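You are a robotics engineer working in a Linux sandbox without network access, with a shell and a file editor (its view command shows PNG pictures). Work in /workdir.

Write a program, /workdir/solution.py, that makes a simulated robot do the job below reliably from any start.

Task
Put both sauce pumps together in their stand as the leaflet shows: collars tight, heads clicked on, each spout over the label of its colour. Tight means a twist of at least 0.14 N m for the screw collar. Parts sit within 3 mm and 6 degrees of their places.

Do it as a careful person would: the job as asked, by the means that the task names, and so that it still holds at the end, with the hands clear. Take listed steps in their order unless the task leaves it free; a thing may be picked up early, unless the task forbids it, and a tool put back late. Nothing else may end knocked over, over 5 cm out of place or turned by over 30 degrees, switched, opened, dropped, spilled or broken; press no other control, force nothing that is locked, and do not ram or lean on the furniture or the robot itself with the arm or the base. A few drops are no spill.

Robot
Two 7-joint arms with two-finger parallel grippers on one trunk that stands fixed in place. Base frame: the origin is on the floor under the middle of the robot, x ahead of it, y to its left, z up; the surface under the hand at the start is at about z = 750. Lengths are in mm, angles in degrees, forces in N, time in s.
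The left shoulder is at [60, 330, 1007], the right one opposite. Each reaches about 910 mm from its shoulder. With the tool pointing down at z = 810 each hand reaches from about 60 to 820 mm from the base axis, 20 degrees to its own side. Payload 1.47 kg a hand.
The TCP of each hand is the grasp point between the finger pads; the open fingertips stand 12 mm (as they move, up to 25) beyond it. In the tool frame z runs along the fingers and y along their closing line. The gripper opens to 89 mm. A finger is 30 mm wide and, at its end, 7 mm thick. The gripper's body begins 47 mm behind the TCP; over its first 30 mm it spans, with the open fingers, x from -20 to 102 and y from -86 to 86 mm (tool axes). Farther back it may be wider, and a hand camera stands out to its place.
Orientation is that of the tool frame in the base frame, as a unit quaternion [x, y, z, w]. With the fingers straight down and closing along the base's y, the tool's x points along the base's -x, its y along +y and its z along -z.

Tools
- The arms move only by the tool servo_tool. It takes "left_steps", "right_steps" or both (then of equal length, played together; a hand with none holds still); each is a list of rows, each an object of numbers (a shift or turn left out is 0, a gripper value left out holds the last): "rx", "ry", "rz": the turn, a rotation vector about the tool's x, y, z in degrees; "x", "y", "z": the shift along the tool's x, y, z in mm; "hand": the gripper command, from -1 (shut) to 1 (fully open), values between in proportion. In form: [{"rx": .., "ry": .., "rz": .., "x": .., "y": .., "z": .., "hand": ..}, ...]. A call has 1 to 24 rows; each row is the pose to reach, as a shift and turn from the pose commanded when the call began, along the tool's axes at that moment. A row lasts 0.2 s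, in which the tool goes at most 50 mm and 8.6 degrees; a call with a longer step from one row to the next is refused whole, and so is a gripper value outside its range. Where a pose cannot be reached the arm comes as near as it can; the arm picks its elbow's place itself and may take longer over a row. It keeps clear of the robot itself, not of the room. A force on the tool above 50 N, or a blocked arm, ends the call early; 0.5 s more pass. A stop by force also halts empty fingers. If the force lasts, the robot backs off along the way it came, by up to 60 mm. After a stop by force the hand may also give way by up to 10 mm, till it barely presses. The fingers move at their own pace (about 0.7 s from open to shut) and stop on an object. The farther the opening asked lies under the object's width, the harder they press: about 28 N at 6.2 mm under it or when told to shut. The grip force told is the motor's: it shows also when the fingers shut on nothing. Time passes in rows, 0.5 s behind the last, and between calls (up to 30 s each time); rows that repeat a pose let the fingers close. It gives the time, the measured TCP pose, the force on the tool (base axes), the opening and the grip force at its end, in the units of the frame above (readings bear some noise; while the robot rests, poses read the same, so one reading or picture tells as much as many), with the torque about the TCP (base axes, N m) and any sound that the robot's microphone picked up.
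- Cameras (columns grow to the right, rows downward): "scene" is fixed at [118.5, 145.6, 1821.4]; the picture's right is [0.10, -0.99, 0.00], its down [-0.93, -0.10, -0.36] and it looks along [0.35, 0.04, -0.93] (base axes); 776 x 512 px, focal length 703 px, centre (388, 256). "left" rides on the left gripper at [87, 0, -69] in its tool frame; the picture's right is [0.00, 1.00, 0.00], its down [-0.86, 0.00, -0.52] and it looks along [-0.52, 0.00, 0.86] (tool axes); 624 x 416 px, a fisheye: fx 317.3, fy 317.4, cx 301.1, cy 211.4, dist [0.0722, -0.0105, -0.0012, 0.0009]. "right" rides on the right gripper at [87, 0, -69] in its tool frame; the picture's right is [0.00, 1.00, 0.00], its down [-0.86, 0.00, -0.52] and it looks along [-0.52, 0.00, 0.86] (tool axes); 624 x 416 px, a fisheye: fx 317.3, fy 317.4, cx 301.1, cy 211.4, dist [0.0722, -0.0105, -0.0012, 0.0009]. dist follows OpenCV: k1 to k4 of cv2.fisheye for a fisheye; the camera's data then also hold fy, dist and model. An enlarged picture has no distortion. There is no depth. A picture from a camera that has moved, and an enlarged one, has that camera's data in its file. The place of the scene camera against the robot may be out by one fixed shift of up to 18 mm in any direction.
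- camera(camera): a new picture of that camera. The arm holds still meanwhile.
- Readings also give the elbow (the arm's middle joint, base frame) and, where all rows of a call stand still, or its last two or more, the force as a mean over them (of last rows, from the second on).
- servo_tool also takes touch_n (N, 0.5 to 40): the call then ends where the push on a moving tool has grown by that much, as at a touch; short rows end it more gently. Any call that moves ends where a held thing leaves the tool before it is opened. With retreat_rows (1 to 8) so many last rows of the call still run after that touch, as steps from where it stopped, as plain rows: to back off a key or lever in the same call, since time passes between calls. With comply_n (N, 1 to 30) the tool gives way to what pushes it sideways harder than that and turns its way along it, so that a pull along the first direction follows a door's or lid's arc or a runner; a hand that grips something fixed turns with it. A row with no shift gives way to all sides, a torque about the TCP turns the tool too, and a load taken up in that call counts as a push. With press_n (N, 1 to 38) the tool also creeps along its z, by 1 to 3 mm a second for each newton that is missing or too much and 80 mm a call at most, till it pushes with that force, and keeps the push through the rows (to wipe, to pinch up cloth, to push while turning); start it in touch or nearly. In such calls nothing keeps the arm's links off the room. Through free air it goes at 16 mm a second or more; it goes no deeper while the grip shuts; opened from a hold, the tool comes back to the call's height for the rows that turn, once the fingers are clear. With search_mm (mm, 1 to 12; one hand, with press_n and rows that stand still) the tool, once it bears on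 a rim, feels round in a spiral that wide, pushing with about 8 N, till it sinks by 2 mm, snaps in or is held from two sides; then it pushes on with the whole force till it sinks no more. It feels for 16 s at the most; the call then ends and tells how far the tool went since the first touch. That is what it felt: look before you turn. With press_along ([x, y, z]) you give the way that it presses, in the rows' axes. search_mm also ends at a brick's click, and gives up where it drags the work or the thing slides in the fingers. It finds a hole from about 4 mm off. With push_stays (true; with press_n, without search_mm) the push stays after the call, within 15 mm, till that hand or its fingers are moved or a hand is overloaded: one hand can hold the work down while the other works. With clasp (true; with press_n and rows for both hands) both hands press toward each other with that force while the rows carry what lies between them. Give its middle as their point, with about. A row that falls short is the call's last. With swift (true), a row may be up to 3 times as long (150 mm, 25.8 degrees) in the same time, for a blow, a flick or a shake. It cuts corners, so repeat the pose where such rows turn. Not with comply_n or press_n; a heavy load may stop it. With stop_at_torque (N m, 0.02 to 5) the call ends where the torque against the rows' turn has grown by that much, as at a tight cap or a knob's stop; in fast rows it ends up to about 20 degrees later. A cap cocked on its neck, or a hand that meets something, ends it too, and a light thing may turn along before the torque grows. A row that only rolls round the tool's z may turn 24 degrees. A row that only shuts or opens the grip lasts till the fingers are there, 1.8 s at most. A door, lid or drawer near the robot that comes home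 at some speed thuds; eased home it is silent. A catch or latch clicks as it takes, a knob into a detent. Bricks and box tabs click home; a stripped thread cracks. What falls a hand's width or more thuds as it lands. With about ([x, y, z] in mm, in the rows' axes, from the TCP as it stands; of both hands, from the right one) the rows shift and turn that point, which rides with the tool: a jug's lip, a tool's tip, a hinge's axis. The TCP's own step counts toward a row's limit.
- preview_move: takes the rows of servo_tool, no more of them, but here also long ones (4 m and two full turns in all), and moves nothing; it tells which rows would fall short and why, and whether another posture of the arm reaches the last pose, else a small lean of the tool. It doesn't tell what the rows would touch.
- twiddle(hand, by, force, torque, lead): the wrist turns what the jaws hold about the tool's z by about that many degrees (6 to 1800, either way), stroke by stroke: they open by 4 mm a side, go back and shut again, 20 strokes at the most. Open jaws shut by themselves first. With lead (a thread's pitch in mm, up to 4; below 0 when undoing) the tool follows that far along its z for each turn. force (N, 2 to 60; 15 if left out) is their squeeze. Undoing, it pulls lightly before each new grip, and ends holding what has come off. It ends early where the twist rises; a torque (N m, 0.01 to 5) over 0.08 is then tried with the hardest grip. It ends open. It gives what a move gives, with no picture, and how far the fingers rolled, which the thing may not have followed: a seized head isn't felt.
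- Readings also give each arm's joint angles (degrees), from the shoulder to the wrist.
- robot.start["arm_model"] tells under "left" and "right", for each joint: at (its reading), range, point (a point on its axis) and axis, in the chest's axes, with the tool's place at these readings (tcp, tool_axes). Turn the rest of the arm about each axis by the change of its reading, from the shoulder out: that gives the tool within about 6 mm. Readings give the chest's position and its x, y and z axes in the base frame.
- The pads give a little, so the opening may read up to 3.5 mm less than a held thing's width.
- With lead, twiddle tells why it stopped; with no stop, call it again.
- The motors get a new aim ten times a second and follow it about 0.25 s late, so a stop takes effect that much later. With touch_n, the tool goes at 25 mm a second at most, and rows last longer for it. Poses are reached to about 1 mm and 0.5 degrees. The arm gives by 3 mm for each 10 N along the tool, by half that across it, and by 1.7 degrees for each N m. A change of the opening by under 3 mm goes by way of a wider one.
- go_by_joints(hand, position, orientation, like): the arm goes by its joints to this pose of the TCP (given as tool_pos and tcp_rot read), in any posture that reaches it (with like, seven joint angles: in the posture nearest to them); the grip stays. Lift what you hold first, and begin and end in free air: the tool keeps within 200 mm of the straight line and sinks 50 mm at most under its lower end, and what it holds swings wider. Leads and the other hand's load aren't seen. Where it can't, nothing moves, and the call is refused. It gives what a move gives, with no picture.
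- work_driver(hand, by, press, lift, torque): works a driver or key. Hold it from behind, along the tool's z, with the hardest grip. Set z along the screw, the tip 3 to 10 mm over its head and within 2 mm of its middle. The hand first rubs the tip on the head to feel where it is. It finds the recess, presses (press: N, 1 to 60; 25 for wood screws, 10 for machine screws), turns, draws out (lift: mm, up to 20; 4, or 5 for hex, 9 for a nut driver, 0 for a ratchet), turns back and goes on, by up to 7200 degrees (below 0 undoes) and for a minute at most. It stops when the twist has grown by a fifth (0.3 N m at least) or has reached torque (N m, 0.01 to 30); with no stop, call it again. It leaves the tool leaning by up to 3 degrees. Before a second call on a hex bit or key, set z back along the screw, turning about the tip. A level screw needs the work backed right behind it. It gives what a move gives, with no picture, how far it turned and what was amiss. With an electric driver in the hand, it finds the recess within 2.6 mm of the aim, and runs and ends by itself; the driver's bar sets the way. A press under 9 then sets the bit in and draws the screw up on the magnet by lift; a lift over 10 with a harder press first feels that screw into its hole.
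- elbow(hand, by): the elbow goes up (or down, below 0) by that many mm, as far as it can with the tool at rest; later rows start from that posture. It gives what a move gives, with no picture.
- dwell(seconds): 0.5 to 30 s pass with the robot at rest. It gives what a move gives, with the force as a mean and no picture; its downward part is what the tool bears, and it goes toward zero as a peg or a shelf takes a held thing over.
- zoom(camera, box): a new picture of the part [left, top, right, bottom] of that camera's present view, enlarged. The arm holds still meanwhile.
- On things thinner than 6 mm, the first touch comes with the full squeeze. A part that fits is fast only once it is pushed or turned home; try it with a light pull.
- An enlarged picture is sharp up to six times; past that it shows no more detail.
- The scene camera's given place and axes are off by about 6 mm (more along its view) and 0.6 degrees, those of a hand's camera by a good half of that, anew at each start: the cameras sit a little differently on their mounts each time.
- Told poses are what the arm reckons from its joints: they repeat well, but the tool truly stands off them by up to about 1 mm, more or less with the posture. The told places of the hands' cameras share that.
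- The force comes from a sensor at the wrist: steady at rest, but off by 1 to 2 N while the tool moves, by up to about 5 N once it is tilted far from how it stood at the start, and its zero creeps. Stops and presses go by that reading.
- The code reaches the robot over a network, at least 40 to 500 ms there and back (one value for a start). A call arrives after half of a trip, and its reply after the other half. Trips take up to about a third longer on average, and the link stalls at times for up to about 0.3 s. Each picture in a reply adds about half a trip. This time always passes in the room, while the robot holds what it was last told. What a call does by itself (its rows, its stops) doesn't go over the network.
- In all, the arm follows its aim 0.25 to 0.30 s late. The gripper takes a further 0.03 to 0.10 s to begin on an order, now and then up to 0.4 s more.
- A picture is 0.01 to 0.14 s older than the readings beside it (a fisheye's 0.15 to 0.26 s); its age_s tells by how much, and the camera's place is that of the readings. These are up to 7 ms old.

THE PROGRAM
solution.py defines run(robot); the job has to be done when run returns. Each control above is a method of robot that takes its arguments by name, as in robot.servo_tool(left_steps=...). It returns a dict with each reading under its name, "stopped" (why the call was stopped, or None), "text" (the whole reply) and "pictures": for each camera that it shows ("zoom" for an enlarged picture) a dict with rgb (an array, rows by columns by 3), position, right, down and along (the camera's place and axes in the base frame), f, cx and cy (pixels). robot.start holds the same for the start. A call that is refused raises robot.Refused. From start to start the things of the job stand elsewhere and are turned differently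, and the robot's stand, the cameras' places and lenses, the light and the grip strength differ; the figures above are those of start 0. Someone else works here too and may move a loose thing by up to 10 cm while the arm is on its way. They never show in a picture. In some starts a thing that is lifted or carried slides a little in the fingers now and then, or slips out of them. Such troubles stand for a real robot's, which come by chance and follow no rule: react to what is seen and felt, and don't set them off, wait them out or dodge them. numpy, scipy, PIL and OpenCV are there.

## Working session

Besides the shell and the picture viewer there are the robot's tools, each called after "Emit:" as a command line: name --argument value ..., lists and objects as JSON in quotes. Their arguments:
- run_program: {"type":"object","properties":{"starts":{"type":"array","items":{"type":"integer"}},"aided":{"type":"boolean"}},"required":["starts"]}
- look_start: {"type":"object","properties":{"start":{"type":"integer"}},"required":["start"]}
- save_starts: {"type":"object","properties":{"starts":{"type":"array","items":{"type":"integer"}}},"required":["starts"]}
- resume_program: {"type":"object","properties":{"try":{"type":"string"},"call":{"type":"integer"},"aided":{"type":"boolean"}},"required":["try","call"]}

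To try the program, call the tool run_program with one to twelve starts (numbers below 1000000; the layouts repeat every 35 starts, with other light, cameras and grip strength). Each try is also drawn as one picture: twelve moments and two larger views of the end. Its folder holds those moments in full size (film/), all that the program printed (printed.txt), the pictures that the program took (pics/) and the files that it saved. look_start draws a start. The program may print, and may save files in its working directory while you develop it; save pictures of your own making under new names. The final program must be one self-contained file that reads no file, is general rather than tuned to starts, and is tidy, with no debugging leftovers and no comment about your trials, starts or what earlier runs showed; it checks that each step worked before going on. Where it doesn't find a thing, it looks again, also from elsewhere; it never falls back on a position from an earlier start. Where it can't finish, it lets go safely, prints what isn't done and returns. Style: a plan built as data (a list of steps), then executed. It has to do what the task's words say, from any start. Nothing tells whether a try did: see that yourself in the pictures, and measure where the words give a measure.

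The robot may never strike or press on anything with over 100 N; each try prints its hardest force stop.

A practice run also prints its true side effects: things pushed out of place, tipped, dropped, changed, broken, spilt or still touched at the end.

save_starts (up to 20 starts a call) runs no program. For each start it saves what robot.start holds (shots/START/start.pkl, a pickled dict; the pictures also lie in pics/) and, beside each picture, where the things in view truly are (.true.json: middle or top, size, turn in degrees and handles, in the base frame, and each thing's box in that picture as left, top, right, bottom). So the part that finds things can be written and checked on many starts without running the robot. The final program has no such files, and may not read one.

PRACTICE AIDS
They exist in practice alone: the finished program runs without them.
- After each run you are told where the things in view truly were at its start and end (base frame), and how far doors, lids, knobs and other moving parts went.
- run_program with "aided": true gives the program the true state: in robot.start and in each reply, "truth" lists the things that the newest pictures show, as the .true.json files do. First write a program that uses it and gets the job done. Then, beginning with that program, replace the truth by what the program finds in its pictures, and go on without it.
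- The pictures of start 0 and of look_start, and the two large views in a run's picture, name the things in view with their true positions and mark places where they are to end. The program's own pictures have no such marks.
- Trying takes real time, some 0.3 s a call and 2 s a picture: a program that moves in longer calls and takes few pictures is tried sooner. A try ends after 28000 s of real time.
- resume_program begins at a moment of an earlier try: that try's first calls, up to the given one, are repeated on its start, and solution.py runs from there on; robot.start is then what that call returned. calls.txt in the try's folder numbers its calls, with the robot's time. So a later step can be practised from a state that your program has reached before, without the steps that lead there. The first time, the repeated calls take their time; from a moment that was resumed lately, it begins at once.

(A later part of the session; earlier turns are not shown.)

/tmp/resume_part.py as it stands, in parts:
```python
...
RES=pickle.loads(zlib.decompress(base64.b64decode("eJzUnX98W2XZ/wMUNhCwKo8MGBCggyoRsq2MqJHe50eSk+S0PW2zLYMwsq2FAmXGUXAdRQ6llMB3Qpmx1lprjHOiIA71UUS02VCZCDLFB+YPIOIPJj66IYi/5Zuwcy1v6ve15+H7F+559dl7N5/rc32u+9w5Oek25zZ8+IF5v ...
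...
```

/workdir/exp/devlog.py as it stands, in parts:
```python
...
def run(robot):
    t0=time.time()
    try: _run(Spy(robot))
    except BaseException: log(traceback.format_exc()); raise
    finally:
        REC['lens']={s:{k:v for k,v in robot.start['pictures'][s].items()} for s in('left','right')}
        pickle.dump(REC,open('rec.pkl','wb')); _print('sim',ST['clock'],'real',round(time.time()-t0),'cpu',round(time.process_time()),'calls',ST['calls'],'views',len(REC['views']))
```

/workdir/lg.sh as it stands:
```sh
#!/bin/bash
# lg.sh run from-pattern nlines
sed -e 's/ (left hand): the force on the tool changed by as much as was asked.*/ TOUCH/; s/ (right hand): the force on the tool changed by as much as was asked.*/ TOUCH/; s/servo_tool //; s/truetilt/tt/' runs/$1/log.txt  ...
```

```bash
cd /workdir; sed -i "s/REC\['lens'\]={s:{k:v for k,v in robot.start\['pictures'\]\[s\].items()} for s in('left','right')}/REC['lens']=RES['lens'] if 'RES' in globals() else {s:{k:v for k,v in robot.start['pictures'][s].items()} for s in('left','right')}/" exp/devlog.py; grep -c "RES\[" exp/devlog.py; ./lg.sh 027_start96 "==" 150 | cut -c1-165
```

```text
1
 0 #0 == fit the head of the red pump
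 0 #0 pick red head [417. 181.8 763.1] t1 cost 0.4 left tilt 1 yaw 88 tip [-0. -0. 11.] w32.9
 1322 #6 fit0 v0 red head b=3.27 d=[ 0. 0.6 -0.1] r=[ 0.3 -0. -0.2] tilt 0.3 err [-0.9 0.3 1. ] tt 0
 1328 #9 fit1 v1 red head b=3.12 d=[ 0.2 -0. -0. ] r=[ 0.1 -0.1 0. ] tilt 0.2 err [-0.8 0.3 1. ] tt 0
 1336 #13 weigh [-0.4 -0.3 -0.2] 0.5 gap 31.6
 1337 #14 gap 31.6 sq 22.8
 1337 #14 insert head red [560.4 79.8 893.6]
 1340 #16 FORCED DROP red head [469.1 138.5 922.2]
 1341 #17 . [468.1 135.8 957.4] F [ 0.4 -0.2 -0.6] gap 42.4 ['heard: thud']
 1344 #19 !! While trying to fit the head of the red pump: the red head slipped out of the fingers.
 1347 #21 look_round [468.1 135.8 957.4]
 1397 #54 fit2 v8 closer red head b=2.52>2.62 at [492.4 187.4 761.9] tilt 82 err [-1.6 0.4 0.9] tt 82
 1397 #54 scene0 5 views: gh:2.8 rh:2.6(t82) missing {}
 1397 #54 pick red head [492.4 187.4 761.9] t82 cost 21.3 right tilt 13 yaw 176 tip [-0. -3. -7.] w27.8
 1416 #61 fit3 v9 red head b=2.89 d=[ 0.3 -0.6 0.3] r=[-0.7 0.2 -0. ] tilt 82.0 err [-1.4 -0.2 1.2] tt 82
 1422 #64 fit4 v10 red head b=2.89 d=[ 0.1 -0. -0.1] r=[-0.2 -0. -0.3] tilt 82.0 err [-1.2 -0.3 1. ] tt 82
 1429 #68 weigh [ 0.2 0.1 -0.6] 0.6 gap 26.4
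 1430 #69 gap 26.8 sq 23.1
 1430 #69 set_down [354.7 186.5 764. ] tilt 83
 1438 #74 fit5 v11 held red head b=0.87 d=[-2.3 2.3 -4.3] r=[-1.5 0. -1.8] tilt 81.7 err [-1.7 1.6 8.1] tt 133
 1438 #74 fit6 v11 held red head b=2.87 d=[-0.1 -0.3 0.3] r=[4.1 2.7 0.2] tilt 131.1 err [-1.5 1.6 1.8] tt 133
 1442 #76 . [350.3 195.4 800.7] F [-0.1 -0.1 0.6] gap 26.4 ['stopped in row 7 : TOUCH']
 1442 #76 let_go foot [354.4 187.6 779.3]
 1447 #80 fit7 v12 red head b=0.03 d=[ 0.3 -0.6 4.9] r=[ 4.7 -9. -0.4] tilt 82.9 err [-20. 29.3 10.2] tt 180
 1447 #80 !! While trying to fit the head of the red pump: the red head is not where it was thought to be.
 1451 #82 look_round [371.7 203.8 767.3]
 1496 #107 fit8 v19 closer red head b=1.39>1.14 at [389.2 175. 756.9] tilt 16 err [-2.8 1. -5.1] tt 180
 1514 #113 fit9 v21 closer red head b=3.01>3.15 at [390.9 174.7 763.3] tilt 180 err [-1.1 0.7 1.3] tt 180
 1514 #113 scene1 5 views: gh:2.8 rh:3.2(t180) missing {}
 1514 #113 pick red head [390.9 174.7 763.3] t180 cost 24.7 right tilt 30 yaw -73 tip [-0. -2.5 8.3] w27.8
 1530 #119 fit10 v22 red head b=3.26 d=[ 1.2 -0.1 0.1] r=[0.1 0. 0.8] tilt 179.4 err [0.1 0.6 1.4] tt 180
 1536 #122 fit11 v23 red head b=3.18 d=[-0.1 0.3 -0.4] r=[0. 0.1 0.2] tilt 179.4 err [-0. 0.9 0.9] tt 180
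 1544 #126 weigh [ 0.3 0.2 -0.5] 0.6 gap 26.8
 1545 #127 gap 26.8 sq 22.5
 1545 #127 set_down [404. 175.6 773.3] tilt 110
 1555 #133 fit12 v24 held red head b=2.92 d=[-0.1 -0.3 0.1] r=[0.4 0.1 0.4] tilt 109.4 err [-0.8 -0.9 -0.4] tt 109
 1560 #135 . [404.2 166.2 787.7] F [-0.2 -0.4 1.2] gap 26.8 ['stopped in row 8 : TOUCH']
 1560 #135 let_go foot [404.1 175.4 773.6]
 1565 #139 fit13 v25 red head b=1.59 d=[-1.8 -1.1 -3.7] r=[-0.5 -9.3 -5.7] tilt 83.2 err [ 3.2 -1.2 2.2] tt 83
 1565 #139 pick red head [379.2 177.8 762.2] t83 cost 12.7 right tilt 12 yaw 175 tip [35. -3.9 15. ] w8.0
 1578 #145 fit14 v26 red head b=2.54 d=[-2.4 0.2 -1.3] r=[ 0.6 0.2 -0.9] tilt 82.6 err [ 0.8 -1. 0.8] tt 83
 1584 #148 fit15 v27 red head b=2.66 d=[-0.4 0.1 0.2] r=[ 0.1 -0.4 0.1] tilt 82.4 err [ 0.3 -0.9 1. ] tt 83
 1592 #152 weigh [ 0.3 0. -0.5] 0.6 gap 8.4
 1593 #153 gap 8.4 sq 22.9
 1593 #153 set_down [404. 182.1 755.9] tilt 25
 1600 #158 fit16 v28 held red head b=2.42 d=[-1.7 -0.2 0.2] r=[-0.1 -0.4 -3.5] tilt 25.1 err [-1.5 -0.8 0.3] tt 25
 1605 #160 . [372.8 172.1 784.3] F [ 0. -0.3 1.1] gap 8.4 ['stopped in row 8 : TOUCH']
 1605 #160 let_go foot [405. 181.8 756.4]
 1609 #164 fit17 v29 red head b=3.29 d=[-0.6 4.5 -0.2] r=[ 0.1 -0.1 -10.2] tilt 0.1 err [-0.7 -0.9 0.8] tt 0
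 1609 #164 pick red head [381.3 185.1 762.8] t0 cost 0.1 right tilt 0 yaw 155 tip [-0. -0. 11.] w32.9
 1618 #170 fit18 v30 red head b=3.30 d=[0. 0.7 0.2] r=[-0. -0.1 -0.8] tilt 0.2 err [-0.6 -0.1 1. ] tt 0
 1624 #173 fit19 v31 red head b=3.28 d=[0. 0.1 0.1] r=[-0.1 -0. -0.1] tilt 0.3 err [-0.6 -0. 1.1] tt 0
 1632 #177 weigh [ 0. -0.2 -0.4] 0.4 gap 31.6
 1633 #178 gap 31.6 sq 22.6
 1633 #178 insert head red [561.4 81.5 893.6]
 1643 #184 fit20 v32 held red head b=2.70 d=[-0.6 0.2 0. ] r=[ 0.1 -0.1 -0.2] tilt 0.2 err [-0.4 0.3 -0. ] tt 1
 1643 #184 fit21 v32 collar b=1.50 d=[ 0.2 0.3 -0. ] r=[ 0. -0. 0.] tilt 0.8 err [-1. 0.4 1.2] tt 0
 1643 #184 fit22 v32 plunger b=1.64 d=[-0.6 0.1 0. ] r=[-0.3 -1. 0. ] tilt 1.1 err [ 0.3 -0.1 0.2] tt 0
 1649 #188 fit23 v33 held red head b=2.81 d=[ 0.4 0.1 -0.5] r=[0.2 0.2 0.3] tilt 0.4 err [-0.6 -0.4 0. ] tt 0
 1649 #188 fit24 v33 collar b=1.14 d=[ 0.3 0. -0.1] r=[-0. -0. 0.] tilt 0.8 err [-0.7 0.4 1.2] tt 0
 1649 #188 fit25 v33 plunger b=1.79 d=[-0.7 0.1 0. ] r=[-0.2 -1.2 0. ] tilt 1.2 err [ 0.5 -0.2 0.2] tt 1
 1653 #190 . [560. 81.9 936.7] F [ 0.2 -0.1 -0.2] gap 31.6 ['stopped in row 8 : TOUCH']
 1657 #191 . [560.5 81.9 930.1] F [ 0.5 -0.1 0.9] gap 31.6 ['heard: snap', 'stopped in row 15 : TOUCH']
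 1657 #191 let_go foot [560.7 82.2 894. ]
 1660 #193 install head red misfit [ 0.8 0.3 0.3 0.4 -0. -0.1]
 1660 #193 == fit the head of the green pump
 1660 #193 pick green head [429.7 3.8 762. ] t1 cost 0.9 left tilt 8 yaw 167 tip [-1.2 -0.3 11.1] w32.9
 1662 #195 REFUSED go_by_joints it found no way there; nothing moved
 1678 #202 fit26 v34 green head b=3.25 d=[0.4 0.2 0.4] r=[ 0.2 0.2 -0.2] tilt 0.3 
 1683 #205 fit27 v35 green head b=3.13 d=[-0.1 0.2 0.2] r=[0.2 0.2 0.1] tilt 0.0 
 1690 #209 weigh [ 0.2 0.2 -0.8] 0.8 gap 31.6
 1692 #210 gap 31.6 sq 22.9
 1692 #210 insert head green [581.1 171.9 893.6]
 1695 #212 FORCED DROP green head [485.7 14.4 924.3]
 1696 #213 . [485.5 15.3 960.1] F [ 0.1 -0.2 -0.7] gap 42.4 ['heard: thud']
 1700 #215 !! While trying to fit the head of the green pump: the green head slipped out of the fingers.
 1703 #217 look_round [485.5 15.3 960. ]
 1762 #251 fit28 v42 closer green head b=2.45>2.46 at [576.5 12.5 761.4] tilt 179 
 1762 #251 scene2 5 views: gh:2.5(t179) missing {}
 1762 #251 pick green head [576.5 12.5 761.4] t179 cost 28.6 left tilt 30 yaw 83 tip [-0. 7. 13.8] w27.8
 1781 #258 fit29 v43 green head b=3.36 d=[ 0.1 -0.3 0.5] r=[ 0.1 -0.2 -0.3] tilt 179.4 
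 1787 #261 fit30 v44 green head b=3.28 d=[-0. -0.1 0.7] r=[-0. -0.3 -0. ] tilt 179.7 
 1794 #265 weigh [ 0.3 0. -0.5] 0.6 gap 26.4
 1796 #266 gap 26.4 sq 22.9
 1796 #266 set_down [447.8 394.1 781.3] tilt 110
 1805 #271 fit31 v45 held green head b=3.15 d=[-0.3 0. -0. ] r=[-0.3 0.2 0.1] tilt 110.0 
 1810 #273 . [448. 394.8 802.2] F [-0.2 -0.5 -0.5] gap 26.4 ['stopped in row 8 : TOUCH']
 1810 #273 let_go foot [447.8 394.5 781.7]
 1814 #277 fit32 v46 green head b=3.26 d=[ 2.3 0.4 -4.4] r=[ 0.1 10.2 -2.7] tilt 83.0 
 1814 #277 pick green head [473.2 391.3 769.6] t83 cost 13.2 left tilt 9 yaw -5 tip [35.5 -1.9 15.5] w8.0
 1822 #282 fit33 v47 green head b=2.73 d=[ 0. -0.1 0. ] r=[-0. -0.2 0.3] tilt 83.0 
 1828 #285 fit34 v48 green head b=2.76 d=[0.1 0. 0.2] r=[-0.4 -0.2 0.2] tilt 82.6 
 1835 #289 weigh [-0.1 0.3 -0.2] 0.4 gap 8.4
 1837 #290 gap 8.4 sq 22.7
 1837 #290 set_down [476.2 405.4 763.9] tilt 25
 1844 #295 fit35 v49 held green head b=1.72 d=[-0.4 -2.2 1.3] r=[ 1.3 -0.3 -1.2] tilt 25.3 
 1848 #297 . [486.8 379. 794.4] F [-0.8 0. 0.9] gap 8.4 ['stopped in row 6 : TOUCH']
 1848 #297 let_go foot [475.6 405. 766.7]
 1853 #301 fit36 v50 green head b=3.28 d=[-2.5 2.6 -1.3] r=[ -0.5 -0. -11.6] tilt 0.5 
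 1853 #301 pick green head [474.3 384.5 772. ] t0 cost 0.3 left tilt 0 yaw -87 tip [ 0. 0. 11.] w32.9
 1860 #306 fit37 v51 green head b=2.99 d=[-1.9 -0. -0.1] r=[-0.1 0.2 -1.4] tilt 0.6 
 1865 #309 fit38 v52 green head b=3.08 d=[-0. 0.2 -0.7] r=[ 0.2 -0.1 -0.2] tilt 0.4 
 1872 #313 weigh [ 0.3 0. -0.1] 0.3 gap 31.6
 1874 #314 gap 31.6 sq 22.7
 1874 #314 insert head green [580.7 171.8 893.6]
 1881 #319 fit39 v53 held green head b=2.43 d=[-0.6 -0.4 0.1] r=[-0.1 0.3 -0.3] tilt 0.3 
 1881 #319 fit40 v53 collar b=1.54 d=[-1.5 -1.4 0. ] r=[ 0. -0. -0.] tilt 0.7 err [-1.2 0.5 1.4] tt 0
 1881 #319 fit41 v53 plunger b=2.13 d=[-0.6 -0.4 0. ] r=[ 0.7 -1. -0. ] tilt 1.2 err [-1.3 0.6 0.2] tt 1
 1887 #323 fit42 v54 held green head b=2.74 d=[-0.1 0. -0.3] r=[-0. 0.1 0.4] tilt 0.3 
 1887 #323 fit43 v54 collar b=1.39 d=[ 0.2 -0.4 -0.1] r=[ 0. -0. -0.] tilt 0.7 err [-1. 0.1 1.3] tt 0
 1887 #323 fit44 v54 plunger b=2.27 d=[-0.6 -0.2 0. ] r=[ 0.3 -1.1 -0. ] tilt 1.2 err [-1.2 0.4 0.2] tt 1
 1892 #325 . [579.4 170.3 936.7] F [-0.2 -0.3 -0.7] gap 31.6 ['stopped in row 8 : TOUCH']
 1895 #326 . [579.8 170.4 929.9] F [-0.1 0.2 0.1] gap 31.6 ['heard: snap', 'stopped in row 14 : TOUCH']
 1895 #326 let_go foot [579.1 169.9 894.3]
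 1898 #328 install head green misfit [ 1. -0.1 0.7 -0. -0.3 0.1]
 1898 #328 == see that the red spout is over its label
 1910 #336 fit45 v56 stand b=1.73 d=[1. 2. 0.] r=[-0. -0. -0.1] tilt 0.0 err [-1. 0.4 0. ] tt 0
 1910 #336 fit46 v56 red head b=2.80 d=[ 0.5 -0.4 0.5] r=[ 0.1 -0.1 -0.2] tilt 0.5 err [-0.9 -0. -0.2] tt 1
 1910 #336 spout red [ 0.8 0.3 0.5 0.5 -0.1 -0.3] collar [-0.6 0.8 -6.5 -0.4 0.7 0.4]
 1910 #336 == see that the green spout is over its label
 1921 #342 fit47 v58 stand b=1.85 d=[-0.7 -0. -0.3] r=[-0. -0. 0.] tilt 0.0 err [-1.2 0.1 -0.3] tt 0
 1921 #342 fit48 v58 green head b=2.76 d=[-1.7 -1.4 0. ] r=[-0.2 0.7 -0.1] tilt 0.5 
 1921 #342 spout green [ 1.1 -0. 0.3 -0.3 0.3 0. ] collar [ 0.4 0.5 -6.3 -0.1 -0.7 0.6]
 1928 #344 !! Both pumps are put together.
```

```bash
cd /workdir && ls && wc -l src/*
```

```text
__pycache__
build.py
dev.py
devlib.py
ed.py
exp
lg.sh
mem.log
memlog.sh
mkresume.py
mont.py
ortho0.py
pics
runs
shots
showfit.py
showrec.py
solution.py
src
src_v3
src_v4
src_v5
src_v6
src_v7
src_v7b
start0
t_a.py
t_cal.py
t_cal2.py
t_cal3.py
t_cloud.py
t_col.py
t_col2.py
t_det.py
t_det0.py
t_det2.py
t_dist.py
t_fit1.py
t_ghost.py
t_h37.py
t_head.py
t_inv.py
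t_jar.py
t_last.py
t_lean.py
t_lid14.py
t_low.py
t_lyjar.py
t_m2.py
t_map.py
t_mat.py
t_mc.py
t_meas.py
t_mem.py
t_open.py
t_p2.py
t_peek.py
t_peek2.py
t_plan.py
t_plu.py
t_re.py
t_reach.py
t_recall.py
t_refit.py
t_scene.py
t_spr2.py
t_spring.py
t_str.py
t_take.py
t_vol.py
truth.py
v
   101 src/a_geom.py
    82 src/b_kin.py
   223 src/c_shapes.py
   258 src/d_hand.py
   140 src/e_fit.py
    83 src/f_calib.py
   129 src/g_volume.py
   316 src/h_find.py
   224 src/i_scene.py
   271 src/j_plan.py
   552 src/k_skills.py
    63 src/l_main.py
  2442 total
```

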